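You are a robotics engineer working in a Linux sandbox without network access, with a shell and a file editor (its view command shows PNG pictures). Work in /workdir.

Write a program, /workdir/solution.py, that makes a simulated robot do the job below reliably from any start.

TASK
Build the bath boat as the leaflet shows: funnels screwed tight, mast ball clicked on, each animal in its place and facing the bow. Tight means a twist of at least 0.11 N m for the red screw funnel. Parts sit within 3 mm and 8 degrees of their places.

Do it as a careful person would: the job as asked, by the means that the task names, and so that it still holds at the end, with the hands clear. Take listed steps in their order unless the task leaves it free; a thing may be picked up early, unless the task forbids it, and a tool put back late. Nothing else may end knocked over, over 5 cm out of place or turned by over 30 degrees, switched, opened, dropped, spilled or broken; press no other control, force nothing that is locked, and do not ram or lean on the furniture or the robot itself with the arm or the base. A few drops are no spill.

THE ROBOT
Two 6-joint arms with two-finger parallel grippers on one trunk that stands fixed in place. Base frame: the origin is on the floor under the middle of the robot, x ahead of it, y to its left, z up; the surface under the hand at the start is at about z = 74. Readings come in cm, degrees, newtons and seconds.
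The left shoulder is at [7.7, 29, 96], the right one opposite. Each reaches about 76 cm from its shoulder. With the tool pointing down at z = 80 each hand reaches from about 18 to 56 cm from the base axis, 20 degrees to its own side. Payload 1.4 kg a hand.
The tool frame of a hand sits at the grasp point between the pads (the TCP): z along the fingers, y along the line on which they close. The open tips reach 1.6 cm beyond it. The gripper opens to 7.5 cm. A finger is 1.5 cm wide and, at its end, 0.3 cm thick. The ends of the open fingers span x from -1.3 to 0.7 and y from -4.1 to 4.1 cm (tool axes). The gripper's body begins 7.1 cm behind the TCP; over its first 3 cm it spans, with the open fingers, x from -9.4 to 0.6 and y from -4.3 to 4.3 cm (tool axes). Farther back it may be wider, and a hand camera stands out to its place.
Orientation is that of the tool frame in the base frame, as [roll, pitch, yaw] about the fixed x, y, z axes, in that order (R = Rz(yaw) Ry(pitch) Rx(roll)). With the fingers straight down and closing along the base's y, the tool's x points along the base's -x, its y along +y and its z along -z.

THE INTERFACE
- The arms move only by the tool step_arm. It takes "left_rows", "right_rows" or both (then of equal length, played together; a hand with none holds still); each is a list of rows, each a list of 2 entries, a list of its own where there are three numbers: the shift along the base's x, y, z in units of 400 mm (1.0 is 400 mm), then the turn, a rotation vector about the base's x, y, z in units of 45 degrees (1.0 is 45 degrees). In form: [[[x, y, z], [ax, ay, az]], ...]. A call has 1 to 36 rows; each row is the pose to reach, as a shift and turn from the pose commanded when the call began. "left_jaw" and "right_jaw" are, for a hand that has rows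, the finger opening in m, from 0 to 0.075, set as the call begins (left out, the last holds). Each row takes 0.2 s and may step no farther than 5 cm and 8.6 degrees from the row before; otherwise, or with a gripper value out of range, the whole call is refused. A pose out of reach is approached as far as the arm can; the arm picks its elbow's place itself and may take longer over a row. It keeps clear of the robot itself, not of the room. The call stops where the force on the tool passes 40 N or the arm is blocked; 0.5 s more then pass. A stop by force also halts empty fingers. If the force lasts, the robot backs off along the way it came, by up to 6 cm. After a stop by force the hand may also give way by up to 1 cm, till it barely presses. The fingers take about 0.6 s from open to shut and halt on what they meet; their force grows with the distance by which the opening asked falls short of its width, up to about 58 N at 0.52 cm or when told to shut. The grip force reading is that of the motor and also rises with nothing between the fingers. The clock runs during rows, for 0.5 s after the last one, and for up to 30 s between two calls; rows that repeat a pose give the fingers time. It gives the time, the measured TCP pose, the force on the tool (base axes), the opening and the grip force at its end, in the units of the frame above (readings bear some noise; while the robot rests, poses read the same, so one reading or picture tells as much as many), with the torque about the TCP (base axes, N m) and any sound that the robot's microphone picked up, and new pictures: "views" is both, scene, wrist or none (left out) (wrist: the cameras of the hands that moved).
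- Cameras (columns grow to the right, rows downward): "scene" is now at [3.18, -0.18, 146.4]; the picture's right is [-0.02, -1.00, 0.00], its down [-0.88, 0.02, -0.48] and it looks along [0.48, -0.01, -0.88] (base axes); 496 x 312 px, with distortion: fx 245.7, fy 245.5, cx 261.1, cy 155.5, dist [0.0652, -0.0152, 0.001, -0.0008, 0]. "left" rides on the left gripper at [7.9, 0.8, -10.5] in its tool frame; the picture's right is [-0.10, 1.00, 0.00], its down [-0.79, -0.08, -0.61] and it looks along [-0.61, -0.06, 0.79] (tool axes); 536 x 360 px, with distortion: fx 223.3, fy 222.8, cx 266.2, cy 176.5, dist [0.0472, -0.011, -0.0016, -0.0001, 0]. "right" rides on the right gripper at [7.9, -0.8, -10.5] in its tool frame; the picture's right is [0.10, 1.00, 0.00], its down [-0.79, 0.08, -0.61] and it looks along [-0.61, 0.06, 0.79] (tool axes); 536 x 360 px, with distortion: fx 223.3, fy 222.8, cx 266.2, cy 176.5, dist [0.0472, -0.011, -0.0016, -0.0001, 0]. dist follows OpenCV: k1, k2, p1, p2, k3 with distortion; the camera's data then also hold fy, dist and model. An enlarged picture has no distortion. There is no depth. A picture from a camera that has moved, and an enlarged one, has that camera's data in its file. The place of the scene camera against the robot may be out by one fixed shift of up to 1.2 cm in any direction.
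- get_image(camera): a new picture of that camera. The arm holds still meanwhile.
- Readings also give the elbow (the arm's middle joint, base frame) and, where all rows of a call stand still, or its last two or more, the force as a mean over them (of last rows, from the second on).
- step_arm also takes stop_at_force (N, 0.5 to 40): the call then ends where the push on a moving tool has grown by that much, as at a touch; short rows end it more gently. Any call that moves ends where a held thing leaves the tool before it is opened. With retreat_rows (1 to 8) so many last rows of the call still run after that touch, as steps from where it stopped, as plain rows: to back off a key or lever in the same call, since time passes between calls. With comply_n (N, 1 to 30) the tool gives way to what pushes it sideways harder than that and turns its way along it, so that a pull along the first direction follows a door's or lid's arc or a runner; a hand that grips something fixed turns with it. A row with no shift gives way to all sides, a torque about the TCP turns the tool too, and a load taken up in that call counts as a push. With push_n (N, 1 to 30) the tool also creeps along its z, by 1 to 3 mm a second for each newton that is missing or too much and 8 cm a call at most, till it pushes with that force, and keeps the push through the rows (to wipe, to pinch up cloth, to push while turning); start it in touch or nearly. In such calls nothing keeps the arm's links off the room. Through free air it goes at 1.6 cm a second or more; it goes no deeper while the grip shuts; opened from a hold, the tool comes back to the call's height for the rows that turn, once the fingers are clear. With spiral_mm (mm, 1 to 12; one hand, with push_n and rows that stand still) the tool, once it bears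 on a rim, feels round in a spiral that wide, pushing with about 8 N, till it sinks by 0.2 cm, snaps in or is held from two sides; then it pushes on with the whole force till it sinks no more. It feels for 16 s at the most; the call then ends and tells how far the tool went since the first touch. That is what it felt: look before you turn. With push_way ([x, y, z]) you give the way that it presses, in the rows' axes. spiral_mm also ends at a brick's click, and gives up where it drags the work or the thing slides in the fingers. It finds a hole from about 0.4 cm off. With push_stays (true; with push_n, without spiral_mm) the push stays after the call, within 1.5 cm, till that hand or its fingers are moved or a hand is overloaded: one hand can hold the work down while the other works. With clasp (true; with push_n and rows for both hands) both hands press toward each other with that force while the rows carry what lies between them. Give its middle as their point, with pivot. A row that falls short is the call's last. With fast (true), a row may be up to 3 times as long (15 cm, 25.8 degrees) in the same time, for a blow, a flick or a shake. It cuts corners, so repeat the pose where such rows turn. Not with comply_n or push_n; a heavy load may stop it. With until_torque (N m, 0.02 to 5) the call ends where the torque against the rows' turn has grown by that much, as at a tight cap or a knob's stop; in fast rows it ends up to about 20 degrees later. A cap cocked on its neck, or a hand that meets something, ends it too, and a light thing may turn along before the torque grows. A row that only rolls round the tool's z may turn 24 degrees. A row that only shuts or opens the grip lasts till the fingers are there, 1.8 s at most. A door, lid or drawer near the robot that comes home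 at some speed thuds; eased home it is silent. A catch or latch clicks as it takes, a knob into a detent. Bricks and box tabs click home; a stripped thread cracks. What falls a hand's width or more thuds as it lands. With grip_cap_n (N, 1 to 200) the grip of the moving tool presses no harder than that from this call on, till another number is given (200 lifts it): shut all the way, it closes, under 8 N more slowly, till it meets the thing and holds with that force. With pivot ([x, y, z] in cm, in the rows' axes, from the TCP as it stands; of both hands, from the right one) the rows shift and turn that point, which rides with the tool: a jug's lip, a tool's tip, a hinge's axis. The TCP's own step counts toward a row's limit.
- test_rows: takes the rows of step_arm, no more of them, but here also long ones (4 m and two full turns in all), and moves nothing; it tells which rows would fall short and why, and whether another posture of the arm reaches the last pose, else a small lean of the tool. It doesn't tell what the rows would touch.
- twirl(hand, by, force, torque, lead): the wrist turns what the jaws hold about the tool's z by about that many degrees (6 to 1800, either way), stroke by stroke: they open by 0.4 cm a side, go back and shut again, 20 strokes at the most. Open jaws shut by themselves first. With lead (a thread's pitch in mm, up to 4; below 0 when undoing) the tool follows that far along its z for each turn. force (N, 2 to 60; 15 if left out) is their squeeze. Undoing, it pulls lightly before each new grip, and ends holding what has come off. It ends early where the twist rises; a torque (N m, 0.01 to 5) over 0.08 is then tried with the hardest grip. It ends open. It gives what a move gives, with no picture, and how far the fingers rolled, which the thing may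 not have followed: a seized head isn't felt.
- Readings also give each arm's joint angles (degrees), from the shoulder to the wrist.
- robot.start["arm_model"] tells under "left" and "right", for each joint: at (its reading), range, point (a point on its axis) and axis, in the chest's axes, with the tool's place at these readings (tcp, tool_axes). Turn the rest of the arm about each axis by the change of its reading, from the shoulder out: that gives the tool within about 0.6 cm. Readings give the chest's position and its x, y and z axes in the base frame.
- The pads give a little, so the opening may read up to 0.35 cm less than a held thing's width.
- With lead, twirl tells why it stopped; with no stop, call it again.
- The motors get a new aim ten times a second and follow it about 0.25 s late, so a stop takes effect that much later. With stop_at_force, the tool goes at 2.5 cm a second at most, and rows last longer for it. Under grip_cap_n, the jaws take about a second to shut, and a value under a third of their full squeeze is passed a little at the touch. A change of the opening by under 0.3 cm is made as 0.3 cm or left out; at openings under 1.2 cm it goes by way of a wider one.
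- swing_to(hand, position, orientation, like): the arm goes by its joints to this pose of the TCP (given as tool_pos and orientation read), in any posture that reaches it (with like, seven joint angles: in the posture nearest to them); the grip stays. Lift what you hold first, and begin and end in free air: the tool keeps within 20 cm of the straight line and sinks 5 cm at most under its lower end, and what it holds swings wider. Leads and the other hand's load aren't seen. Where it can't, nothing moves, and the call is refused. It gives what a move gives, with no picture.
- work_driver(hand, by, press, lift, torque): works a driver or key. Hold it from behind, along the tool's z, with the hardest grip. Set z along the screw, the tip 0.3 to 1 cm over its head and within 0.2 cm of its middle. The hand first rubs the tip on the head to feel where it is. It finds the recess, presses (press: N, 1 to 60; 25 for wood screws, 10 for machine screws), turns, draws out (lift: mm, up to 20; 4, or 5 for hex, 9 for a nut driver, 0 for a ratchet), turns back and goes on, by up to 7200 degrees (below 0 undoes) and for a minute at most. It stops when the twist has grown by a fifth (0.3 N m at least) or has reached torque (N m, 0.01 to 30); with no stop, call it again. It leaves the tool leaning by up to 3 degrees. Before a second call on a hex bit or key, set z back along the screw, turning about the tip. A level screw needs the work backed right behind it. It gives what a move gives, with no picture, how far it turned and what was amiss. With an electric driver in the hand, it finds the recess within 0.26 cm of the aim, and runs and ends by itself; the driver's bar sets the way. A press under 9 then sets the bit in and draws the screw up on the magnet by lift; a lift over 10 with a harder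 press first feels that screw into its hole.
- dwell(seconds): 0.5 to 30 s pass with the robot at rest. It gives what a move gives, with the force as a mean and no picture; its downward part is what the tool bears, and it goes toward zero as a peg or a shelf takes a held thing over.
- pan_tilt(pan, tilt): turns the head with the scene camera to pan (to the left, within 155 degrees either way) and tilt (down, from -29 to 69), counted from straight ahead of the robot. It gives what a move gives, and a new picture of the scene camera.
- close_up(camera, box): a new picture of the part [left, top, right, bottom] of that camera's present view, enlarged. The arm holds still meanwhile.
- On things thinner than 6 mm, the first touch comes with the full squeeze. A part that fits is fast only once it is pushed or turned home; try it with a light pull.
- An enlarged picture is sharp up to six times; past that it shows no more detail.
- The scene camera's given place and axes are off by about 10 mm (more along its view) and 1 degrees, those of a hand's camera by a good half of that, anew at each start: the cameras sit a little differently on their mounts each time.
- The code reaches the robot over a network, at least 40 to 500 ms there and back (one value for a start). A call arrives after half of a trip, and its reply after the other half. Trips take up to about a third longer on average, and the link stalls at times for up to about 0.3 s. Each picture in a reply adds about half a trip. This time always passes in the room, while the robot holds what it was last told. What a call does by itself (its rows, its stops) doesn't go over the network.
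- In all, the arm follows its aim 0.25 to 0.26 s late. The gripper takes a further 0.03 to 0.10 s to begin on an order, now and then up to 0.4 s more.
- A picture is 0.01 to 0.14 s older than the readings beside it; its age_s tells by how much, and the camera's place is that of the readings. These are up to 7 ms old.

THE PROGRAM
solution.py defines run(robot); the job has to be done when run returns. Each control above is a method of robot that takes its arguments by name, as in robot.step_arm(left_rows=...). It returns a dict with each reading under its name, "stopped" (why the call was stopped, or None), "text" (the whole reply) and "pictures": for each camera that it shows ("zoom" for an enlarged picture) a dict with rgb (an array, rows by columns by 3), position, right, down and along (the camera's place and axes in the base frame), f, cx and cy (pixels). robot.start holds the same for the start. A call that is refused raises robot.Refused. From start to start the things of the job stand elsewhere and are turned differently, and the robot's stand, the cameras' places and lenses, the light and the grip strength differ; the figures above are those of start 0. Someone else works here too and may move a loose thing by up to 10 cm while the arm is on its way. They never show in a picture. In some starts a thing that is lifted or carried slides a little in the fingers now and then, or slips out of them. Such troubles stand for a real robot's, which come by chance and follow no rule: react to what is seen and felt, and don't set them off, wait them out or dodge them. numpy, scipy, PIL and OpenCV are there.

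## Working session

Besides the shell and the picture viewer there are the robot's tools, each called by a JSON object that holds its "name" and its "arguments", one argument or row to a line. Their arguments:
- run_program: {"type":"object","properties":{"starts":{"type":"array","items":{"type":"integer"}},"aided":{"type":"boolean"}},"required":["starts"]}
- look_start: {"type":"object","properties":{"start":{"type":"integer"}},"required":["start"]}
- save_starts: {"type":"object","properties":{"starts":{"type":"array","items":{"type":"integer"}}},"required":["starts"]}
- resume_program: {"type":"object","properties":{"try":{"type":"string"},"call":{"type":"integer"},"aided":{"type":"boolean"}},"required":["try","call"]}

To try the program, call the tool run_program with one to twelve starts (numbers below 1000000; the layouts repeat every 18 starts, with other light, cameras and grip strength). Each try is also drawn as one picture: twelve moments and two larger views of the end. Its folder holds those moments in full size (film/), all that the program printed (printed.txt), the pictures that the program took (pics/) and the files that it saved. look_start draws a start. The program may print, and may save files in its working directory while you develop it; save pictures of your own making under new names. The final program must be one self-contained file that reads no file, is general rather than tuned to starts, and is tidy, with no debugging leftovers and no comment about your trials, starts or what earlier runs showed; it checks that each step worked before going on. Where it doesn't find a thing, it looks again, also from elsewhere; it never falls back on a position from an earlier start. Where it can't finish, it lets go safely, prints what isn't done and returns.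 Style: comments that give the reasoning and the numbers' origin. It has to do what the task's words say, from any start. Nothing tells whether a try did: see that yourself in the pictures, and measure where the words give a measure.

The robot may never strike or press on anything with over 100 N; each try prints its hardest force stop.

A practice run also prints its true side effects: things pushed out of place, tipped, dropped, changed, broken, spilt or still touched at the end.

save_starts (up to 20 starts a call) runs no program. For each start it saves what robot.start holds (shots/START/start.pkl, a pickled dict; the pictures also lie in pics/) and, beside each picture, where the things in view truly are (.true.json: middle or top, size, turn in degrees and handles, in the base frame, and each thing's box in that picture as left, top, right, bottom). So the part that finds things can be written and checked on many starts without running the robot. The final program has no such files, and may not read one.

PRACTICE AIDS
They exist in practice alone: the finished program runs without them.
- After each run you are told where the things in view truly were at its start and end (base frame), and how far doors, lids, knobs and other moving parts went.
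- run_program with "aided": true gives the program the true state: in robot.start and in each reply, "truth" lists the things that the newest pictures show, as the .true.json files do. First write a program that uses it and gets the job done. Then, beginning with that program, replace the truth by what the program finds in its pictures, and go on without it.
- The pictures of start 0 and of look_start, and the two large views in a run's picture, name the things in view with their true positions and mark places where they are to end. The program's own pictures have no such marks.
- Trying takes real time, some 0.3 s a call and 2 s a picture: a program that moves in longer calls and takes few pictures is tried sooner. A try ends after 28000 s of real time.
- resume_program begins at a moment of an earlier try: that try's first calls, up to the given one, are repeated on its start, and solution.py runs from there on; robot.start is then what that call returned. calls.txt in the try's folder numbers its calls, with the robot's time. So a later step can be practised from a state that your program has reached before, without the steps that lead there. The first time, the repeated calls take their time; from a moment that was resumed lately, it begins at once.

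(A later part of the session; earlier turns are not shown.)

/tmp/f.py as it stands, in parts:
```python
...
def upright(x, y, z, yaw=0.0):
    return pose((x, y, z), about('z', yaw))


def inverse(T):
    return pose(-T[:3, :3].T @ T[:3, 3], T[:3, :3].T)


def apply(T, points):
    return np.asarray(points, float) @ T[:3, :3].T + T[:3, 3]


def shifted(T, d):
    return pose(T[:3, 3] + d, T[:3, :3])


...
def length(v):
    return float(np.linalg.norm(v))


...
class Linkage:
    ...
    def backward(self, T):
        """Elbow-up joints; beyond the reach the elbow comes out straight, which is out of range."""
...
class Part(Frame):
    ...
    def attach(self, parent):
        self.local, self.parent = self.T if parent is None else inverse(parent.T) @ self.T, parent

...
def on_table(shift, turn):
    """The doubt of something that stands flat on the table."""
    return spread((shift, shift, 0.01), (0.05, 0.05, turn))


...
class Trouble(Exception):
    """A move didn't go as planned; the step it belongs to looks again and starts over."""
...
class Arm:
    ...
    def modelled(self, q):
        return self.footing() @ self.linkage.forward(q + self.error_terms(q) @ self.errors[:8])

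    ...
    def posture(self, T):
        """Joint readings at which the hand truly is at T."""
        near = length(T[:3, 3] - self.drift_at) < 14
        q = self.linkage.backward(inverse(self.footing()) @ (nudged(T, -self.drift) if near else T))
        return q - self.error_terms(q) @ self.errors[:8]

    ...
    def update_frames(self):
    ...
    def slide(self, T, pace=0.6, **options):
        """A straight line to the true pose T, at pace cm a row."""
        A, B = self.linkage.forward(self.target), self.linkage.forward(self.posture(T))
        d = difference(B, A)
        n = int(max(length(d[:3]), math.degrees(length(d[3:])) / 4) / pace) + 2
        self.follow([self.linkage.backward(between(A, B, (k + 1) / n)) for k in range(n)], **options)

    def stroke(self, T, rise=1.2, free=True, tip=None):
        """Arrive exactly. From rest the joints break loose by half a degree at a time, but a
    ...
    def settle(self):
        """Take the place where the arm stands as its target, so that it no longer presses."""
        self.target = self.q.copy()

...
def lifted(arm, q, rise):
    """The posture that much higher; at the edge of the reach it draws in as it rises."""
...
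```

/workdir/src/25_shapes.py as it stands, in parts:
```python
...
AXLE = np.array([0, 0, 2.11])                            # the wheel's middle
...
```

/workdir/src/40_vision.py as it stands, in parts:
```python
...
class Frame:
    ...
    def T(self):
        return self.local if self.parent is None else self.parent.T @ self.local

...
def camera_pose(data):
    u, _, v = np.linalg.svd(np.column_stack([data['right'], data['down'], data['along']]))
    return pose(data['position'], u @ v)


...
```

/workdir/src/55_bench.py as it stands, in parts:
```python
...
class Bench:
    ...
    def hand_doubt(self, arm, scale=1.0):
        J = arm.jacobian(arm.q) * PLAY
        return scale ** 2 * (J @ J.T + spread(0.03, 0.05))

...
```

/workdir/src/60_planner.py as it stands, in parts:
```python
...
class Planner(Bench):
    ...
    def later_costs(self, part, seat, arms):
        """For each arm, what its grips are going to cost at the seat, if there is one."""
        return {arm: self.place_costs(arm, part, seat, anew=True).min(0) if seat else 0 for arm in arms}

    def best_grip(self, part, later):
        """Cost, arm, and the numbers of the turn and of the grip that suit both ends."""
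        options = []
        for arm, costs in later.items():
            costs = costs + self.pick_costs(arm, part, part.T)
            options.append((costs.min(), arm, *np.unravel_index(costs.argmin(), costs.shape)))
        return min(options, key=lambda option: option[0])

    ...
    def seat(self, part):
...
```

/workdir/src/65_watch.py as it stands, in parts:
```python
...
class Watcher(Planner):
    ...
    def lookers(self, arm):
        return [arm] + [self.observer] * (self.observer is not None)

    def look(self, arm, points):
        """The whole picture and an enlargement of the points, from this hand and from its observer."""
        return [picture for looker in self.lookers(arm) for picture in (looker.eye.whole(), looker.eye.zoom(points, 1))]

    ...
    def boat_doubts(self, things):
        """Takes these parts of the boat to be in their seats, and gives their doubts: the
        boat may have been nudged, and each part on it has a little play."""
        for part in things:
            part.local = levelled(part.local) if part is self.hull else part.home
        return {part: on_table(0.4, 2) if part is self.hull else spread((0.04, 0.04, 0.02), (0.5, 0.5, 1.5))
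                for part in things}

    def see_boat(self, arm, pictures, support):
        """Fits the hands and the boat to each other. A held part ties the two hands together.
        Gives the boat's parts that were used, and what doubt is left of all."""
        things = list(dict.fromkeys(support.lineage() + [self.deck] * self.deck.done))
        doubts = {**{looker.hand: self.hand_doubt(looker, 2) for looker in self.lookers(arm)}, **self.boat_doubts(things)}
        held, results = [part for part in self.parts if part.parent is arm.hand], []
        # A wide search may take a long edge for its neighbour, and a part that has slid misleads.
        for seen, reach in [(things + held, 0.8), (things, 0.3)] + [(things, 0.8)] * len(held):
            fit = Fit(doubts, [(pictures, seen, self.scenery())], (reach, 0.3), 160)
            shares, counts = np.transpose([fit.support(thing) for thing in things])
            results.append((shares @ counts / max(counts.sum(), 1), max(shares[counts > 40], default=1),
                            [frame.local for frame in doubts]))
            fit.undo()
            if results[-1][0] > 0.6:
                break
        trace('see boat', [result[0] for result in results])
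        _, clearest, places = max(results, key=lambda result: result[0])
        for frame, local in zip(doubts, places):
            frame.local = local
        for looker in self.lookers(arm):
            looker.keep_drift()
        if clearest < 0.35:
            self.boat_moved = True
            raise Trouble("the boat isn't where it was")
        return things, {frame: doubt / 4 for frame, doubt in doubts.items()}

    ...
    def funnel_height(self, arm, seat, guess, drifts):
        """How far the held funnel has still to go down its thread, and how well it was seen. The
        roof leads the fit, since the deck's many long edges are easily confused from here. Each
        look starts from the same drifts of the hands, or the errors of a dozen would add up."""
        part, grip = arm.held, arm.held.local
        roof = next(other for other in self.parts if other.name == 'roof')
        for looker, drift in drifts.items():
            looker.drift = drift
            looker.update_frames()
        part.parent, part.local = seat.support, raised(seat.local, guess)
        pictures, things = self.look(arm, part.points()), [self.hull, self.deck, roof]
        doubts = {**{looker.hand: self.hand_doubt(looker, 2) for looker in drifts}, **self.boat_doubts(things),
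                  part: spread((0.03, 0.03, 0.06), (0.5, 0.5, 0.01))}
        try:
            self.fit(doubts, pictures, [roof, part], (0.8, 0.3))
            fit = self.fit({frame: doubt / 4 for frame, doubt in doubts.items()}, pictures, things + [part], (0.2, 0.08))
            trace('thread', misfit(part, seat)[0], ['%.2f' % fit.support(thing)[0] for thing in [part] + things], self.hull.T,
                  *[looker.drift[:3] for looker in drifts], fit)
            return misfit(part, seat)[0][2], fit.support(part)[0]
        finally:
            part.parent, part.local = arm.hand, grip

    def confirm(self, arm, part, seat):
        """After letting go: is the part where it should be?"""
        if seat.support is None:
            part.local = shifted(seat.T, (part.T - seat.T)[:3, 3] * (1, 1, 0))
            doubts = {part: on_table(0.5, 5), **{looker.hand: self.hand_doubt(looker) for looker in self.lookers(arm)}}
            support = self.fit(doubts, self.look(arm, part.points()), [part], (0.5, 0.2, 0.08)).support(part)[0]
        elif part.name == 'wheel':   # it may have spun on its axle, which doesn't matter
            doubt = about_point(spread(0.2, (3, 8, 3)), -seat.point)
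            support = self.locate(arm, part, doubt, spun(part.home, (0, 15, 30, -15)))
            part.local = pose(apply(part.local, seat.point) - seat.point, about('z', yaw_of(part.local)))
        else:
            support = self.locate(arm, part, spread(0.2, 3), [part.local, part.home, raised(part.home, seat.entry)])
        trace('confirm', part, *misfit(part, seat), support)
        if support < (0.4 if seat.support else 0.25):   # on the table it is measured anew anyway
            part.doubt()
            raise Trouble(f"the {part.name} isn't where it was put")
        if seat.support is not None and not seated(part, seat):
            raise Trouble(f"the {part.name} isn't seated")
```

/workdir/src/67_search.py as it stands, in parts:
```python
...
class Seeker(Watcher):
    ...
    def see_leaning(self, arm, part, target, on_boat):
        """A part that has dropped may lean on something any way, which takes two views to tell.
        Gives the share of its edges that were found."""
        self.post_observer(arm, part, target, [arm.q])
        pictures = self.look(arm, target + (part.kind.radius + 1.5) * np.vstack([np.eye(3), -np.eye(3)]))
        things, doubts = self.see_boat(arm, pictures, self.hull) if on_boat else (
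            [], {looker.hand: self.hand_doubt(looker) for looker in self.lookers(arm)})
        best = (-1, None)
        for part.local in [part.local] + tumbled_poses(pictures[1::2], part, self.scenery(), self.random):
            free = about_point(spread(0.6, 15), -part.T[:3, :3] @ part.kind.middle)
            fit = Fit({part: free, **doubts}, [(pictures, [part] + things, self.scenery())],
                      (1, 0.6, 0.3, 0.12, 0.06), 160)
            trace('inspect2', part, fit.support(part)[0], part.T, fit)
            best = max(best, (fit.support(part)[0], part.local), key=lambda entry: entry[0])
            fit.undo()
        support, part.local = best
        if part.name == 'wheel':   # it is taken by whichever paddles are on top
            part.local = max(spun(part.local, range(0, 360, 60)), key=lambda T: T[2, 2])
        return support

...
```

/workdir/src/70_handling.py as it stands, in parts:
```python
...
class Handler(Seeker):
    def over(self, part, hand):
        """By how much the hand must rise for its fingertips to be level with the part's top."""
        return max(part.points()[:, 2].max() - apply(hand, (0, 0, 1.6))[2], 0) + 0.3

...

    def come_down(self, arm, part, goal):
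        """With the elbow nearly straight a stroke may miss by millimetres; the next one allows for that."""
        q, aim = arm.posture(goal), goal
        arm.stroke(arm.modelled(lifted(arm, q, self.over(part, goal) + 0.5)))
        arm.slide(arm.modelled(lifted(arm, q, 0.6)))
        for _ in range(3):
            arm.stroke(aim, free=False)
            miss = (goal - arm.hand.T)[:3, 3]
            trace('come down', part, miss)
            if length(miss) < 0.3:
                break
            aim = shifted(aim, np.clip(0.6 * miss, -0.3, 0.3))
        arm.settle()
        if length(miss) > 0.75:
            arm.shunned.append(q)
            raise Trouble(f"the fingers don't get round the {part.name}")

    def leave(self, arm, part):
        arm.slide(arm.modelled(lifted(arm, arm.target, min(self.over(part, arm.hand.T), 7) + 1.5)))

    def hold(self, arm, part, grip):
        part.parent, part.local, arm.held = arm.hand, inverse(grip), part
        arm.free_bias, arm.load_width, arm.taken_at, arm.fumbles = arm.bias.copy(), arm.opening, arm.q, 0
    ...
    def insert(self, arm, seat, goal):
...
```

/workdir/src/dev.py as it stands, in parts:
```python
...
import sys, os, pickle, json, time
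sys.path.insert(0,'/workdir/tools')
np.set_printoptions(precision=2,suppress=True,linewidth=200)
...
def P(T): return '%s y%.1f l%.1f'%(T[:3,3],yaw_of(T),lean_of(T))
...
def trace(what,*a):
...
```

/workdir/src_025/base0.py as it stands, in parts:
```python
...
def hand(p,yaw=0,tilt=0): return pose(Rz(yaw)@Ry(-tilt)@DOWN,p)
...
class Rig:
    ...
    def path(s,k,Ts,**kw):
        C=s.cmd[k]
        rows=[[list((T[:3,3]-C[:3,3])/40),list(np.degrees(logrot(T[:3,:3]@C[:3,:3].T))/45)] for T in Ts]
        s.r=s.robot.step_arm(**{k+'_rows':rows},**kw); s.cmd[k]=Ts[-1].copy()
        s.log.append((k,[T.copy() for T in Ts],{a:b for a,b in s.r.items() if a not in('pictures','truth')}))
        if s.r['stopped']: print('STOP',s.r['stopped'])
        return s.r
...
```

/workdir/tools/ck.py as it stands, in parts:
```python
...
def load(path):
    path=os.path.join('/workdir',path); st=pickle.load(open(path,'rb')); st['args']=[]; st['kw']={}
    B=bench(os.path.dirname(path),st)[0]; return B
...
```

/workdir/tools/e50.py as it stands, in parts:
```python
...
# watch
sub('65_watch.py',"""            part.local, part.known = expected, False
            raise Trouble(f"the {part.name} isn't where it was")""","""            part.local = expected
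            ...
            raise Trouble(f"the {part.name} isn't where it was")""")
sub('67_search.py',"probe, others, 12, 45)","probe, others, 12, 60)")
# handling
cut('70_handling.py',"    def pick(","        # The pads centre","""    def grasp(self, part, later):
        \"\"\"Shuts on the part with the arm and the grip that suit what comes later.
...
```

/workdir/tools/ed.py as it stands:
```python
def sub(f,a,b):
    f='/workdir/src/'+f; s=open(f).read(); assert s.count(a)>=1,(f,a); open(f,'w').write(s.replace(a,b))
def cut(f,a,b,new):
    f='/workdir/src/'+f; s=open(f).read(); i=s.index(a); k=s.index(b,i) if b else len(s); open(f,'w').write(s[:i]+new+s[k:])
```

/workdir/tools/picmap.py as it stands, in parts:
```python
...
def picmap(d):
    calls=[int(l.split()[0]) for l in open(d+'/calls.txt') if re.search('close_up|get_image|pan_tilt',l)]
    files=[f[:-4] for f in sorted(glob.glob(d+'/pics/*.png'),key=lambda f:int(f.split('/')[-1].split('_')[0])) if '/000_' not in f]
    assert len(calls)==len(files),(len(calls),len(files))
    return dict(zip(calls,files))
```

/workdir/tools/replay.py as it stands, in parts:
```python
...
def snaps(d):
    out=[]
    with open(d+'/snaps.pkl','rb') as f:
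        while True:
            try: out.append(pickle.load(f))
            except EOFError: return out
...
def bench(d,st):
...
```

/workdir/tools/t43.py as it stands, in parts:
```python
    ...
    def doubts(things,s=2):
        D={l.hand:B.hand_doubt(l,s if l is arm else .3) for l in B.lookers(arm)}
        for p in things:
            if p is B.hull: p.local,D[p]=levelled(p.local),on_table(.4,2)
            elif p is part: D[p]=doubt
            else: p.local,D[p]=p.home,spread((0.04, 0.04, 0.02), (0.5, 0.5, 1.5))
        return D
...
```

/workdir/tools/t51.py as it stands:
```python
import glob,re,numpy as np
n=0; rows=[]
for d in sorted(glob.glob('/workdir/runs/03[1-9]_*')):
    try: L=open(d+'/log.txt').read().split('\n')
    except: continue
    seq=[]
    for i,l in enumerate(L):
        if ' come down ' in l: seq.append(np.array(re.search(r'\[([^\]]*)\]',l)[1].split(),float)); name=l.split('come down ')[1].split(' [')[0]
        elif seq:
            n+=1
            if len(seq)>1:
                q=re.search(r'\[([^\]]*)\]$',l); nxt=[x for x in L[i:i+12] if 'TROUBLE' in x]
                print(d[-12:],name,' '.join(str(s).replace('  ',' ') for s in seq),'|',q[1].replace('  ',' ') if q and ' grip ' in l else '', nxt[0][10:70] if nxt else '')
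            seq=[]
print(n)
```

```bash
cd /workdir && cat src/35_parts.py; sed -n 1,140p src/60_planner.py
```

```text
# --------------------------------------------------------------------------
# What the planner knows of each kind of part
# --------------------------------------------------------------------------

# The hand's tilts against a part's own axis; the outermost are for parts that have fallen over.
TILTS = (-120, -90, -60, -30, -22, -12, 0, 10, 20, 30, 38, 45, 50, 54, 58, 62, 90, 120)
ROUND = 15   # a round part is tried in steps of this many degrees
ALL_YAWS = range(0, 360, ROUND)
FULL_SQUEEZE = 200   # as grip_cap_n, this lifts the cap


def crosswise(within):
    """The yaws at which the fingers close across the part's x, give or take that many degrees."""
    return [yaw for yaw in ALL_YAWS if abs(wrapped(yaw, 180)) <= within]


def grips(at, width, yaws, depths, cost=0.0, leans=(0,), askew=0, short=False):
    """Rows of (the hand's pose in the part's axes before it shuts, and after, width, cost). The
    point at lies between the pads, depth (cm) from the fingertips; deeper grips hold better.
    At yaw 0 the fingers close along the part's y; a lean turns the hand about the part's x.
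    A part with flat sides may be taken askew by some degrees: it squares up. A round one at the
    very end of the arm's reach may be taken short of its middle, as far as friction holds it."""
    rows = []
    for yaw, tilt, depth, lean, skew in itertools.product(yaws, TILTS, depths, leans, {0, askew, -askew}):
        hand = pose(R=about('x', lean)) @ hand_pose((0, 0, 0), yaw, tilt) @ pose((0.1, 0, depth - 1.6))
        slant = math.radians(abs(skew))
        rows.append((upright(*at, skew) @ hand, pose(at) @ hand, width / math.cos(slant) + 1.5 * math.tan(slant),
                     cost + (lean / 35) ** 2 + 0.6 * (max(depths) - depth) + 8 * slant))
        if short and 45 <= tilt <= 58 and depth == min(depths):
            for share, extra in ((0.27, 5), (0.55, 9)):   # of the radius
                back = shifted(pose(at) @ hand, about('z', yaw)[:, 0] * -share * width / 2)
                rows.append((back, back, width, cost + extra))
    return rows


def cylinder(radius, bottom, top, x=0.0, y=0.0):
    return x, y, bottom, top, radius, radius, radius


def fallen_poses(shape, symmetry):
    """The ways in which a part may lie: its centre of gravity is lower there than in all poses
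    nearby. That centre is only guessed, so two heights are tried."""
    points = np.unique(shape.vertices.round(2), axis=0)
    corners = shape.vertices[shape.triangles]
    volumes = np.linalg.det(corners)
    centre = volumes @ corners.sum(1) / (4 * volumes.sum())
    rolls = [0] if symmetry == ROUND else range(0, symmetry, 5)
    options = np.array([about('y', tip) @ about('z', roll) for tip in range(0, 181, 3) for roll in rolls])
    ups, found = options[:, 2], []
    bottoms = (ups @ points.T).min(1)
    for shift in (-0.2, 0.2):
        heights = ups @ (centre + (0, 0, shift)) - bottoms
        for k in np.argsort(heights):
            if (ups[k, 2] < 0.8 and all(ups[k] @ T[2, :3] < 0.9 for T in found)
                    and heights[k] <= heights[ups @ ups[k] > 0.985].min() + 1e-3):
                found.append(pose((*-(options[k] @ centre)[:2], -bottoms[k]), options[k]))
    return found


class Kind:
    """blocks: upright boxes (x, y, bottom, top, half length, half width, corner radius) that
    enclose the part. symmetry: the smallest turn about z that leaves it as it is. holds: its
    grips. squeeze: N, ample for a few grams. topples: it may come to lie on its side."""

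    def __init__(self, shape, blocks, symmetry, holds, squeeze=25, topples=False):
        self.squeeze, self.rests = squeeze, fallen_poses(shape, symmetry) if topples else []
        self.shape, self.blocks, self.symmetry = shape, np.array(blocks, np.float32), symmetry
        self.approaches, self.grips, self.widths, self.costs = [np.array(column) for column in zip(*holds)]
        self.doubted = []   # places where one seemed to be but couldn't be taken
        self.turns = np.array([upright(0, 0, 0, yaw) for yaw in range(0, 360, symmetry)])
        low, high = shape.vertices.min(0), shape.vertices.max(0)
        self.middle, self.height = (low + high) / 2, high[2]
        self.radius = np.linalg.norm(shape.vertices - self.middle, axis=1).max()
        # What a first search goes by: its colours, the height of its bulk and its half width.
        self.paints = [paint for paint in np.unique(shape.face_paint) if paint != PAINT['black']
                       and (paint != PAINT['white'] or np.all(shape.face_paint == paint))]
        self.grey = all(length(PAINT_FEATURES[paint, 1:]) < 0.1 for paint in self.paints)
        self.bulk = 0.7 if self.height > 4 * (high - low)[1] else min(self.height / 2, 2.5)
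        self.girth = (high - low)[:2].min() / 2
        # Points along its edges and across a wide underside stand for it where distances are checked.
        points = np.linspace(*shape.vertices[shape.edges.T], 13).reshape(-1, 3)
        cells = np.round(points / (0.7 + self.radius / 12)).astype(int)
        self.points = np.vstack([points[np.unique(cells, axis=0, return_index=True)[1]]] + [
            (x + u, y + v, bottom) for x, y, bottom, _, long, wide, _ in blocks
            for u in np.arange(2.3 - long, long - 1.5, 2.3) for v in np.arange(2.3 - wide, wide - 1.5, 2.3)])


def hull_kind():
    """Taken by one of its posts, or by its bow if those are too far away."""
    blocks = [(-3, 0, 0, 0.4, 11, 5, 0), (-13.8, 0, 0, 4.5, 0.25, 6, 0), (10.3, 0, 0, 4.5, 3.5, 3.9, 3.2)]
    blocks += [cylinder(0.5, 0, 12.3, x) for x in POSTS]
    for side in (1, -1):
        blocks += [(-5.5, 5.5 * side, 0, 4.5, 8.5, 0.55, 0), (5.2, 5 * side, 0, 4.5, 2.4, 0.8, 0),
                   (-16.25, 3.3 * side, 1.6, 4.5, 2.25, 0.6, 0)]
    holds = (grips((POSTS[1], 0, 9), 1.0, ALL_YAWS, (1.8,))
             + grips((POSTS[0], 0, 9), 1.0, (75, 90, 105, 255, 270, 285), (1.8,), cost=3)
             + grips((12.3, 0, 3.9), 3.2, (0, 180), (0.6,), cost=8))
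    return Kind(hull_shape(), blocks, 360, holds, FULL_SQUEEZE)


def deck_kind():
    """Too wide for the gripper, so it is taken by either rail, abreast of its centre of gravity."""
    blocks = [(-5.5, 0, 0, 1.46, 8.5, 6, 0), (4, 0, 0, 1.46, 8, 5.7, 4.5), (11, 0, 0, 1.46, 3, 2.6, 2.4)]
    holds = []
    for y in (5.6, -5.6):
        blocks.append((-5.5, y, 1.46, 2.8, 8, 0.23, 0))
        holds += grips((-1.8, y, 2.25), 0.45, (0, 180), (0.6,))
    return Kind(deck_shape(), blocks, 360, holds, FULL_SQUEEZE)


def body_kind(animal):
    neck = 6.0 if animal == 'giraffe' else 3.8
    blocks = [cylinder(1.4, 0, 3.2), cylinder(0.9, 0, neck), cylinder(0.5, 0, neck + 1)]
    holds = grips((0, 0, 2.3), 2.8, range(0, 90, 15), (0.5, 0.8), short=True)
    return Kind(body_shape(animal), blocks, 90, holds, topples=True)


def head_kind(animal):
    """The fingers keep off the muzzle if they can; the lion is held by the rim of its mane."""
    blocks = [cylinder(1.4, 0, 2.6), (1.6, 0, 0.3, 1.7, 0.8, 0.55, 0), (-0.2, 0, 2, 3.5, 0.5, 1.1, 0)]
    if animal == 'lion':
        holds = grips((-0.3, 0, 1.7), 3.45, crosswise(15), (0.9, 1.3), leans=(-24, -12, 0, 12, 24))
    else:
        holds = grips((0, 0, 1.3), 2.8, crosswise(45), (0.6, 0.9), short=True)
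    holds += grips((0.3, 0, 1.3), 3.7, ALL_YAWS, (0.6,), cost=6)
    return Kind(head_shape(animal), blocks, 360, holds, topples=True)


def all_kinds():
    kinds = {
        'hull': hull_kind(),
        'deck': deck_kind(),
        'wheel': Kind(
            wheel_shape(),
            [(0, 0, 0, 4.2, 1.3, 2.5, 0), (0, 0, 1.9, 2.3, 2.4, 2.5, 0), (0, 0, 1.7, 2.5, 0.4, 4.3, 0)], 180,
            grips((0, 0, 3.7), 5, (0,), (0.7,), askew=20) + grips((0, 0, 2.1), 4.8, (90,), (0.6,), cost=3)),
        'ballast': Kind(
            ballast_shape(), [(0, 0, 0, 1.6, 2.5, 1.1, 0)], 180,
            grips((0, 0, 1.3), 2.2, (0,), (0.55,), askew=25) + grips((0, 0, 1.3), 5, (90,), (0.55,), cost=1),
            topples=True),
        'cabin': Kind(
            cabin_shape(), [(0, 0, 0, 4, 4.4, 2.6, 0.5)], 180,
            grips((0, 0, 2.6), 5.2, (0,), (0.8, 1.4), askew=22)),
        'roof': Kind(
            roof_shape(), [(0, 0, 0, 1, 4.8, 2.9, 0.8)], 180,
            grips((0, 0, 0.6), 5.8, (0,), (0.3, 0.45), askew=16)),
        'funnel': Kind(
            funnel_shape(), [cylinder(1.2, 0, 3.6)], ROUND,
            grips((0, 0, 2.2), 2.4, (0,), (0.8, 1.4), short=True), topples=True),
        'mast': Kind(
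            mast_shape(), [cylinder(1.4, 0, 1.5), cylinder(0.5, 0, 8.4), cylinder(0.33, 0, 12.7)], ROUND,
            grips((0, 0, 7.4), 1.0, (0,), (1.2,)) + grips((0, 0, 4), 1.0, (0,), (0.6,), cost=2), topples=True),
        'buoy': Kind(
            buoy_shape(), [cylinder(1.85, 0, 1.2)], ROUND,
            grips((0.2, 0, 0.6), 3.7, (0,), (0.3, 0.45))),   # a little past its middle, or it may squirt out
        'pennant': Kind(
            pennant_shape(), [cylinder(1.1, 0, 0.5), cylinder(0.75, 0, 3), (-2.2, 0, 1.2, 3, 1.6, 0.1, 0)], 360,
            grips((0, 0, 2.1), 1.5, crosswise(30), (0.7, 1.3)) + grips((0, 0, 2.1), 1.5, crosswise(30), (0.4,), cost=2),
            topples=True),
        'ball': Kind(
            ball_shape(), [cylinder(1.07, 0, 1.95)], ROUND,
            grips((0, 0, 0.9), 2.15, (0,), (0.45, 0.65)))}
    for animal in SOCKETS:
        kinds[animal + ' body'], kinds[animal + ' head'] = body_kind(animal), head_kind(animal)
    return kinds
# --------------------------------------------------------------------------
# Choosing the arm and the grip
# --------------------------------------------------------------------------

SPARE = 0.7     # room (cm) beside each finger on the way to a part
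RELEASE = 0.45  # and when it is let go
SWEEP = 180     # degrees of one screwing stroke
DRAW = 4.0      # cm by which a buoy that lies too far is drawn closer
# For that the fingertips' lower edge bears on the inner slope of its near side or, less surely,
# on that side's crest. So the hand reaches 2 cm farther than with a grip.
HOOKS, HOOK_COSTS = map(np.array, zip(*[
    (hand_pose((x, 0, z), 0, tilt) @ pose((-0.5, 0, -1.6)), cost)
    for x, z, cost in ((-0.8, 1.0, 0), (-1.05, 1.2, 3), (-1.3, 1.2, 6)) for tilt in range(46, 62, 2)]))


class Seat:
    """Where a part goes: a pose on its support (None: the table). entry: the height over that
    pose at which it first meets what it goes into or over. point: where it does, in its own
    axes. fall: how far it has still to go when it is let go, if the fingers can't follow it."""

    def __init__(self, support, local, entry=0.0, point=(0, 0, 0), fall=0.0):
        self.support, self.local, self.entry, self.fall = support, local, entry, fall
        self.point = np.array(point, float)

    @property
    def T(self):
        return self.local if self.support is None else self.support.T @ self.local


def drop_bad_grips(kind):
    """Keeps the grips in which the open hand doesn't touch the part itself, nor the table if
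    the part always stands. A hand that is only a little too low is raised."""
    lowest = (hand_middles(kind.grips, kind.widths)[..., 2] - HAND[:, 3]).min(1)
    for poses in (kind.approaches, kind.grips):
        poses[:, 2, 3] += np.where(lowest > -0.2, np.clip(0.08 - lowest, 0, None), 0)
    middles = hand_middles(kind.approaches, kind.widths + 2 * RELEASE)
    good = (clearance(middles, HAND[:, 3], part_columns(Part('', kind))) > 0) & ((lowest > -0.2) | bool(kind.rests))
    for name in ('approaches', 'grips', 'widths', 'costs'):
        setattr(kind, name, getattr(kind, name)[good])


def posture_costs(arm, poses, openings, columns, rise, least=0.2):
    """What speaks against each hand pose (inf: it can't be taken). The hand must also get
    to rise (cm) above it, and keep the least distance from everything."""
    q, above = arm.postures(poses), poses.copy()
    above[..., 2, 3] += rise
    above = arm.postures(above)
    margin, slant = np.minimum(arm.linkage.margin(q), arm.linkage.margin(above)), slant_of(poses)
    costs, good = np.full(margin.shape, np.inf), (margin > 5 * least) & (slant < 68 - 10 * least)
    if good.any():
        middles, radii = arm_spheres(arm, q[good], np.broadcast_to(openings, good.shape)[good])
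        room, height = clearance(middles, radii, columns, 1.5), over_table(middles, radii)
        sight = np.linspace(arm.camera.local[:3, 3], (0, 0, 0), 10)[1:-2] @ poses[good, :3, :3].transpose(0, 2, 1)
        view = clearance((sight + poses[good, None, :3, 3]).astype(np.float32), np.zeros(7, np.float32), columns, 0.8)
        # A slanting hand is imprecise, as are a nearly straight elbow and a wrist bent far to the side.
        costs[good] = (np.where((room < least) | (height < least - 0.4), np.inf, 2.5 * (1.5 - room) ** 2)
                       + 20 * np.maximum(0, 0.07 - height) + np.maximum(0, 1 - margin[good] / 8) + 3 * (0.8 - view)
                       + (slant[good] / 42) ** 2 + np.maximum(0, 35 - np.degrees(above[good, 2])) / 8
                       + q[good, 4] ** 2 + 0.1 * q[good, 5] ** 2
                       + sum(5 * np.exp(-10 * ((q[good] - bad) ** 2).sum(1)) for bad in arm.shunned))
    return costs


def hooks(buoy, drawn):
    """The hand's poses, by the buoy's turns, once it has drawn the buoy that far."""
    return buoy.T @ buoy.kind.turns[:, None] @ pose((-drawn, 0, 0)) @ HOOKS


def awkwardness(sites):
    """The boat is best built broadside on, with the stern to the left, and near enough
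    for the hands to come down straight on the mast's top and on the far socket."""
    return (0.3 * np.abs(sites[..., 0, 3] - 34) + 0.12 * np.abs(sites[..., 1, 3] + 3)
            + 2 * np.abs(np.arctan2(sites[..., 0, 0], -sites[..., 1, 0])))


class Planner(Bench):
    def __init__(self, robot):
        super().__init__(robot)
        for kind in self.kinds.values():
            drop_bad_grips(kind)

    def free_arms(self):
        return [arm for arm in self.arms if arm.held is None]

    def holder(self, part):
        return next((arm for arm in self.arms if arm.held is part), None)

    def obstacles(self, arm, part):
        """The other arm counts only while it holds something else; otherwise it can make way."""
        return self.columns(arm, [part], self.other(arm).held not in (None, part))

    def pick_costs(self, arm, part, T):
        """A table of costs: the turns that leave the part as it is, by its grips."""
        kind = part.kind
        return kind.costs + posture_costs(arm, T @ kind.turns[:, None] @ kind.approaches,
                                          np.minimum(kind.widths + 2 * SPARE, 7.5), self.obstacles(arm, part), 0)

    def place_costs(self, arm, part, seat, anew=False):
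        """The same for letting go. A part that is held has just the one grip, unless it is taken anew."""
        kind = part.kind
        grips, widths, least = kind.grips, kind.widths, 0.2
        if part is arm.held and not anew:   # the grip is never quite as planned
            grips, widths, least = inverse(part.local)[None], arm.opening + 0.2, 0.0
        costs = posture_costs(arm, raised(seat.T, seat.fall) @ kind.turns[:, None] @ grips,
                              np.minimum(widths + 2 * RELEASE, 7.5), self.obstacles(arm, part),
                              seat.entry + 1 - seat.fall, least)
        if seat.support is None:
            return costs
        if part.name == 'funnel':   # from there the hand has to turn clockwise
            costs = np.mean([np.roll(costs, k, 0) for k in range(SWEEP // ROUND + 1)], 0)
        # A slanting hand sees the seat edge on, and its wrist gives way when it has to press.
        harmless, scale = (10, 4) if part.name == 'ball' else (20, 8)
        return costs + (np.maximum(slant_of(grips) - harmless, 0) / scale) ** 2

    def hook_costs(self, arm, buoy):
        """The same for drawing a buoy closer."""
        return HOOK_COSTS + sum(posture_costs(arm, hooks(buoy, drawn), 0, self.obstacles(arm, buoy), 0)
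                                for drawn in (0, DRAW))

    def later_costs(self, part, seat, arms):
        """For each arm, what its grips are going to cost at the seat, if there is one."""
        return {arm: self.place_costs(arm, part, seat, anew=True).min(0) if seat else 0 for arm in arms}

    def best_grip(self, part, later):
        """Cost, arm, and the numbers of the turn and of the grip that suit both ends."""
        options = []
        for arm, costs in later.items():
            costs = costs + self.pick_costs(arm, part, part.T)
            options.append((costs.min(), arm, *np.unravel_index(costs.argmin(), costs.shape)))
        return min(options, key=lambda option: option[0])

    def standing_room(self, part, poses, without=()):
        """At each pose, the part's distance from the other things and its overhang at the table's front."""
        points = part.kind.points[apply(poses[0], part.kind.points)[:, 2] < TABLE + 6]
        points = (points @ poses[:, :3, :3].transpose(0, 2, 1) + poses[:, None, :3, 3]).astype(np.float32)
        riders = [other for other in self.parts if part in other.lineage()]
        columns = self.columns(self.arms[0], riders + list(without), other_arm=False)
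        return (clearance(points, np.zeros(points.shape[1], np.float32), columns, 5),
                self.front - points[:, :, 0].min(1))
```

```bash
cd /workdir/tools && cat > /tmp/e2.py <<'E'
import sys; sys.path.insert(0,'/workdir/tools')
from ed import *
cut('70_handling.py',"    def come_down(","    def leave(",'''    def come_down(self, arm, part, goal):
        """With the elbow nearly straight a stroke may miss by millimetres; the next one allows for that.
        Fingers that stay too high would shut on the part's shoulder and squirt it away."""
        q, aim = arm.posture(goal), goal
        arm.stroke(arm.modelled(lifted(arm, q, self.over(part, goal) + 0.5)))
        arm.slide(arm.modelled(lifted(arm, q, 0.6)))
        for attempt in range(7):
            arm.stroke(aim, free=False)
            miss = (goal - arm.hand.T)[:3, 3]
            trace('come down', part, miss)
            slack = 0.05 * max(attempt - 2, 0)
            if length(miss) < 0.3 + slack and miss[2] > -0.2 - slack:
                return arm.settle()
            if attempt > 1 and length(miss) > 0.9:   # something is in the way
                break
            aim = shifted(aim, np.clip((0.4 if attempt else 0.6) * miss, -0.3, 0.3))
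        arm.settle()
        if length(miss) > (0.75 if part.kind.radius > 10 else 0.5):
            arm.shunned.append(q)
            raise Trouble(f"the fingers don't get round the {part.name}")

''')
E
python /tmp/e2.py; python t51.py | awk 'length($0)>110' | cut -c1-190 | tail -40
```

```text
/032_start60 giraffe body [-0.09 -0.  -0.35] [-0.14 0.03 -0.32] [ 0.13 -0.02 0.08] | -23. 62. 44. 74. -1. -89. 
/034_start61 buoy [-0.05 0.01 0.3 ] [-0.14 -0.09 -0.48] [-0.03 0.06 0.08] |  TROUBLE the buoy isn't where it was
035_start169 pennant [0.21 0.04 0.44] [0.99 0.06 0.89] [1.04 0.08 0.88] |  TROUBLE the fingers don't get round the pennant
/035_start50 ball [-0.06 -0.03 -0.31] [-0.03 0.01 -0.26] |  5. 64. 37. 63. -1. 7. TROUBLE the fingers missed the ball
/035_start58 hull [ 0.64 -0.4 -0.18] [ 0.2 -0.23 -0.27] [ 0.06 -0.04 -0.29] | -39. 62. 29. 89.  2. 49. TROUBLE the hull isn't where it was put
/035_start64 hull [-0.56 0.63 -4.86] [-0.54 0.59 -4.85] [-0.54 0.58 -4.87] |  TROUBLE the fingers don't get round the hull
/035_start67 funnel [-0.21 -0.08 -0.38] [0.41 0.14 1.08] [-0.58 -0.24 -1.08] |  TROUBLE the fingers don't get round the funnel
/035_start67 funnel [ 0.09 -0.07 -0.28] [-0.04 -0.12 0.19] | 10. 70. 31. 48. 4. 6. TROUBLE the boat has been moved
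/036_start64 hull [-0.15 0.  -0.38] [-0.09 -0.1 -0.05] | -34. 71. 30. 22.  6.  1. TROUBLE the fingers don't get round the hull
/036_start64 hull [-0.62 0.8 -4.9 ] [-0.59 0.75 -4.91] [-0.56 0.74 -4.94] |  TROUBLE the fingers don't get round the hull
/037_start68 ball [ 0.05 -0.02 -0.36] [ 0.16 -0.11 0.31] [-0.26 0.02 -0.36] |  6. 72. 27. 74. 10. -97. TROUBLE the fingers missed the ball
/037_start69 lion body [-0.13 0.05 -0.45] [ 0.28 -0.09 0.39] [-0.43 0.1 -0.59] |  TROUBLE the left arm stopped short (stopped in row 6 (left h
/037_start73 hull [-0.23 -0.09 -0.61] [-0.34 0.17 -0.63] [ 0.21 -0.21 0.44] | -33. 68. 33. 30. -1.  3. TROUBLE the wheel isn't where it was
/037_start78 fox body [-0.39 0.02 -0.81] [-0.03 0.1 -0.86] [-0.08 0.06 -0.86] |  TROUBLE the fingers don't get round the fox body
/037_start78 fox body [-0.26 0.09 -0.93] [-0.12 0.18 -0.99] [-0.01 0.02 -1.04] |  TROUBLE the fingers don't get round the fox body
```

```bash
cd /workdir/tools && cat > /tmp/e2.py <<'E'
import sys; sys.path.insert(0,'/workdir/tools')
from ed import *
cut('70_handling.py',"    def come_down(","    def leave(",'''    def come_down(self, arm, part, goal):
        """With the elbow nearly straight a stroke may miss by millimetres; the next one allows for
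        that, and more timidly once it has overshot. Fingers that stay too high would shut on the
        part's shoulder and squirt it away."""
        q, aim, gain, miss = arm.posture(goal), goal, 0.6, np.zeros(3)
        arm.stroke(arm.modelled(lifted(arm, q, self.over(part, goal) + 0.5)))
        arm.slide(arm.modelled(lifted(arm, q, 0.6)))
        for slack in (0, 0, 0, 0.05, 0.1, 0.15, 0.2):
            arm.stroke(aim, free=False)
            last, miss = miss, (goal - arm.hand.T)[:3, 3]
            trace('come down', part, miss)
            blocked = length(miss) > 0.75 and length(miss - last) < 0.15
            if blocked or (length(miss) < 0.3 + slack and miss[2] > -0.2 - slack):
                break
            gain *= 0.55 if miss @ last < 0 else 1
            aim = shifted(aim, np.clip(gain * miss, -0.3, 0.3))
        arm.settle()
        if length(miss) > (0.75 if part.kind.radius > 10 else 0.5):
            arm.shunned.append(q)
            raise Trouble(f"the fingers don't get round the {part.name}")

''')
sub('65_watch.py','''        doubts = {**{looker.hand: self.hand_doubt(looker, 2) for looker in self.lookers(arm)}, **self.boat_doubts(things)}
''','''        doubts = {**self.hand_doubts(arm, 2), **self.boat_doubts(things)}
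''')
sub('65_watch.py','''        doubts = {**{looker.hand: self.hand_doubt(looker, 2) for looker in drifts}, **self.boat_doubts(things),
''','''        doubts = {**self.hand_doubts(arm, 2), **self.boat_doubts(things),
''')
sub('65_watch.py','''            fit = self.fit({frame: doubt / 4 for frame, doubt in doubts.items()}, pictures, things + [part], (0.2, 0.08))
''','''            doubts = {frame: doubt / 4 for frame, doubt in doubts.items()}
            fit = self.fit(doubts, pictures, things + [part], (0.2, 0.08))
''')
sub('65_watch.py','''            doubts = {part: on_table(0.5, 5), **{looker.hand: self.hand_doubt(looker) for looker in self.lookers(arm)}}
''','''            doubts = {part: on_table(0.5, 5), **self.hand_doubts(arm)}
''')
sub('65_watch.py','''    def look(self, arm, points):
''','''    def hand_doubts(self, arm, slack=1):
        return {looker.hand: self.hand_doubt(looker, slack) for looker in self.lookers(arm)}

    def look(self, arm, points):
''')
sub('67_search.py','''        things, doubts = self.see_boat(arm, pictures, self.hull) if on_boat else (
            [], {looker.hand: self.hand_doubt(looker) for looker in self.lookers(arm)})
''','''        things, doubts = self.see_boat(arm, pictures, self.hull) if on_boat else ([], self.hand_doubts(arm))
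''')
E
python /tmp/e2.py; grep -n "def hand_doubt" -A6 ../src/55_bench.py; cd ..; sed -n '/=====.* 2 wheel/,$p' runs/037_start76/log.txt | cut -c1-220 | head -70
```

```text
59:    def hand_doubt(self, arm, scale=1.0):
60-        J = arm.jacobian(arm.q) * PLAY
61-        return scale ** 2 * (J @ J.T + spread(0.03, 0.05))
62-
63-    def survey(self):
64-        """Look over the table with the head's camera for all parts whose places aren't known."""
65-        self.walls = survey(self.head, self.parts, self.arm_things()).walls(self.scenery())
 263  334 ===== 2 wheel
 266  340 load deck 0.81 [-0.01 -0.01  0.01] [-0.2 -0.  -0. ]
 270  350 load deck 0.87 [ 0.   -0.   -0.04] [ 0.6 -0.   0. ]
 276  357 confirm deck [-0.08  0.01  0.  ] 0.01 0.03 0.86
 283  370 refind wheel 0.85 [-0.14  0.14  0.  ] [ 0. -0. -0.] 0.00
 286  376 come down wheel [0.   0.   0.02]
 287  378 grip wheel left 3.45 tilt 0.00 miss [ 0.   -0.    0.02] width 5.00 4.93 [ -7.  25. 108.  45.   2.   1.]
 290  380 load wheel 0.92 [ 0.02  0.01 -0.04] [-0.  -0.1 -0.1]
 292  384   STOPPED stopped in row 15 (left hand): the held thing left the tool; the commanded pose is now the measured one
 292  384 TROUBLE the left arm stopped short (stopped in row 15 (left hand): the held thing left the tool; the commanded pose is now the measured one)
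 295  388 observer right -4.26 [ 27.  35.  62.  47. -32. -39.]
 301  395 attempt wheel 0.08 [ 0.01 -0.06  0.04] [ 0.5  0.4 -1.3]
 301  395 attempt wheel 0.09 [0.42 0.03 0.19] [-0.3  5.3  1.9]
 301  395 attempt wheel 0.10 [0.08 0.21 0.81] [-1.2  1.8 -2.1]
 301  395 attempt wheel 0.12 [ 1.52 -0.27  0.03] [ 5.1 23.2  0.5]
 301  395 attempt wheel 0.09 [-0.58  0.47  0.09] [ -6.3 -10.4   4.9]
 301  395 attempt wheel 0.14 [ 1.77 -0.08  0.02] [ 2.3 28.3 -5.7]
 301  395 attempt wheel 0.07 [-1.56  0.24 -0.36] [ -6.  -29.2   4.5]
 301  395 attempt wheel 0.06 [ 0.53  0.12 -0.1 ] [ -2.6   7.4 -15.1]
 301  395 attempt wheel 0.11 [ 0.12 -0.05  0.12] [ 1.4  3.4 17.6]
 301  395 load wheel 0.08 [ 0.01 -0.06  0.04] [ 0.5  0.4 -1.3]
 301  395 TROUBLE the wheel isn't in the fingers
 307  411 survey []  MISSING ['wheel']
 307  411 survey []  MISSING ['wheel']
 308  411 lost wheel [33.7  14.14 79.45] y-89.2 l0.2 [array([35.98, 15.04, 74.  ])]
 312  422 inspect wheel [35.98 15.04 74.  ] 0.23 [33.55 13.2  75.06] y-82.1 l0.0
 312  422 observer right -4.92 [56.  1. 91. 53. 14. 27.]
 318  430 inspect2 wheel 0.21 [33.34 13.44 75.36] y-83.1 l12.3
 323  444 survey []  MISSING ['wheel']
 323  444 survey []  MISSING ['wheel']
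 324  444 lost wheel [33.7  14.14 79.45] y-89.2 l0.2 [array([34.94, 16.5 , 74.  ])]
 327  451 inspect wheel [34.94 16.5  74.  ] 0.22 [33.32 13.09 78.51] y-50.0 l0.0
 327  451 observer right -6.14 [ 30.  46.  56.  54. -58. -66.]
 333  461 inspect2 wheel 0.15 [32.99 13.21 78.64] y-50.4 l8.1
 339  476 survey []  MISSING ['wheel']
 339  476 survey []  MISSING ['wheel']
 340  476 lost wheel [33.7  14.14 79.45] y-89.2 l0.2 []
 345  487 survey []  MISSING ['wheel']
 345  487 survey []  MISSING ['wheel']
 346  487 lost wheel [33.7  14.14 79.45] y-89.2 l0.2 [array([31.68, 13.24, 77.13])]
 351  504 inspect wheel [31.68 13.24 77.13] 0.25 [34.88 13.85 78.51] y-99.9 l0.0
 351  504 observer left -6.20 [ 16.  11. 105.  46.  54.  68.]
 357  512 see boat [0.53 0.53]
 357  512 inspect2 wheel 0.33 [33.92 13.43 78.14] y-96.4 l15.5
 362  527 survey []  MISSING ['wheel']
 362  527 survey []  MISSING ['wheel']
 363  527 lost wheel [33.7  14.14 79.45] y-89.2 l0.2 [array([34.94, 29.43, 74.  ])]
 367  538 inspect wheel [34.94 29.43 74.  ] 0.00 [33.7  14.14 79.45] y-89.2 l0.2
 371  543 survey []  MISSING ['wheel']
 371  543 survey []  MISSING ['wheel']
 372  543 lost wheel [33.7  14.14 79.45] y-89.2 l0.2 []
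 377  555 survey []  MISSING ['wheel']
 377  555 survey []  MISSING ['wheel']
 378  555 lost wheel [33.7  14.14 79.45] y-89.2 l0.2 []
 380  555 TROUBLE the wheel isn't to be seen
 383  561 survey []  MISSING ['wheel']
 383  561 survey []  MISSING ['wheel']
 384  561 lost wheel [33.7  14.14 79.45] y-89.2 l0.2 [array([35.91, 15.08, 74.  ])]
 387  570 inspect wheel [35.91 15.08 74.  ] 0.19 [34.91 12.57 75.07] y-79.7 l0.0
 391  576 survey []  MISSING ['wheel']
 391  576 survey []  MISSING ['wheel']
 392  576 lost wheel [33.7  14.14 79.45] y-89.2 l0.2 [array([87.79, 26.86, 74.  ])]
 397  588 survey []  MISSING ['wheel']
 397  588 survey []  MISSING ['wheel']
 398  588 lost wheel [33.7  14.14 79.45] y-89.2 l0.2 []
 403  600 survey []  MISSING ['wheel']
 403  600 survey []  MISSING ['wheel']
 404  600 lost wheel [33.7  14.14 79.45] y-89.2 l0.2 []
 409  614 survey []  MISSING ['wheel']
 409  614 survey []  MISSING ['wheel']
```

```bash
cd /workdir/tools && cat > t53.py <<'E'
from replay import *
import time
d='/workdir/runs/037_start76'
S=snaps(d); print([(s['n'],s['what']) for s in S if 270<s['n']<400])
st=[s for s in S if s['n']<=301][-1]
m=picmap(d); print({k:os.path.basename(v) for k,v in m.items() if 308<k<360})
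def setq(B,n):
    data=json.load(open(m[n]+'.json')); side='left' if 'left' in m[n] else 'right'; a=B.arms[side=='right']
    a.q=a.linkage.backward(camera_pose(data)@inverse(a.nominal_mount)); a.target=a.q.copy(); a.opening=6.4; a.update_frames(); return a
for n,on_boat in((314,False),(329,False),(353,True),(314,True),(329,True)):
    B,args,kw=bench(d,st); w=next(p for p in B.parts if p.name=='wheel')
    for a in B.arms: a.held=None
    w.attach(None); w.known=False; w.local=upright(33.5,13.2,75,-82)
    arm=setq(B,n+1); B.observer=setq(B,n+3); B.robot.n=n; B.post_observer=lambda *a:None
    t=time.time(); s=B.see_leaning(arm,w,np.array([35,14,78.]),on_boat)
    print('RESULT',n,on_boat,s,apply(w.T,AXLE),lib.P(w.T),w.T[:3,1],time.time()-t)
    print(B.best_grip(w,B.later_costs(w,B.seat(w),B.arms)), B.best_grip(w,dict.fromkeys(B.arms,0)))
E
python t53.py 2>&1 | cut -c1-400 | grep -v inspect2
```

```text
[(274, 'confirm'), (276, 'check_table'), (282, 'refind'), (288, 'check_load'), (290, 'check_boat'), (292, 'check_boat'), (297, 'measure'), (378, 'check_table')]
{312: '351_zoom', 315: '354_left', 316: '355_zoom', 317: '356_right', 318: '357_zoom', 322: '362_zoom', 323: '363_zoom', 324: '364_zoom', 327: '367_zoom', 330: '371_left', 331: '372_zoom', 332: '373_right', 333: '374_zoom', 338: '379_zoom', 339: '380_zoom', 340: '381_zoom', 344: '386_zoom', 345: '387_zoom', 346: '388_zoom', 351: '393_zoom', 354: '397_right', 355: '398_zoom', 356: '399_left', 357: 
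RESULT 314 False 0.8107732061220435 [34.32 14.33 79.3 ] [33.44 13.36 77.64] y103.3 l38.4 [-0.88  0.01  0.47] 16.473531484603882
(np.float64(9.485204940406755), <lib.Arm object at 0x7f99ebe9b380>, np.int64(1), np.int64(5)) (np.float64(3.5128552253668994), <lib.Arm object at 0x7f99ebe9b380>, np.int64(1), np.int64(46))
RESULT 329 False 0.8258486190174993 [34.25 14.26 79.13] [33.38 13.3  77.47] y103.2 l37.8 [-0.89  0.    0.46] 17.90472936630249
(np.float64(10.110912607438422), <lib.Arm object at 0x7f99ebe9b380>, np.int64(1), np.int64(5)) (np.float64(3.5650229808637386), <lib.Arm object at 0x7f99ebe9b380>, np.int64(1), np.int64(45))
 357    0 see boat [0.53 0.52]
RESULT 353 True 0.7482619831686791 [34.06 14.27 79.2 ] [33.19 13.3  77.53] y103.4 l38.0 [-0.89  0.    0.46] 21.20168137550354
(np.float64(11.386830648261437), <lib.Arm object at 0x7f99ebe9b380>, np.int64(1), np.int64(5)) (np.float64(3.5265138008652954), <lib.Arm object at 0x7f99ebe9b380>, np.int64(1), np.int64(46))
RESULT 314 True 0.8072689511941848 [34.26 14.23 79.19] [33.39 13.26 77.52] y-76.8 l38.0 [ 0.89 -0.   -0.46] 18.328165531158447
(np.float64(11.423910172452151), <lib.Arm object at 0x7f99ebe9b380>, np.int64(0), np.int64(5)) (np.float64(3.529146199942428), <lib.Arm object at 0x7f99ebe9b380>, np.int64(0), np.int64(46))
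 333    0 see boat [0.48 0.52]
RESULT 329 True 0.8349375383985254 [34.25 14.23 79.2 ] [33.39 13.27 77.54] y103.3 l37.9 [-0.89  0.    0.46] 20.733131647109985
(np.float64(11.254147242556746), <lib.Arm object at 0x7f99ebe9b380>, np.int64(1), np.int64(5)) (np.float64(3.520621100872058), <lib.Arm object at 0x7f99ebe9b380>, np.int64(1), np.int64(46))
```

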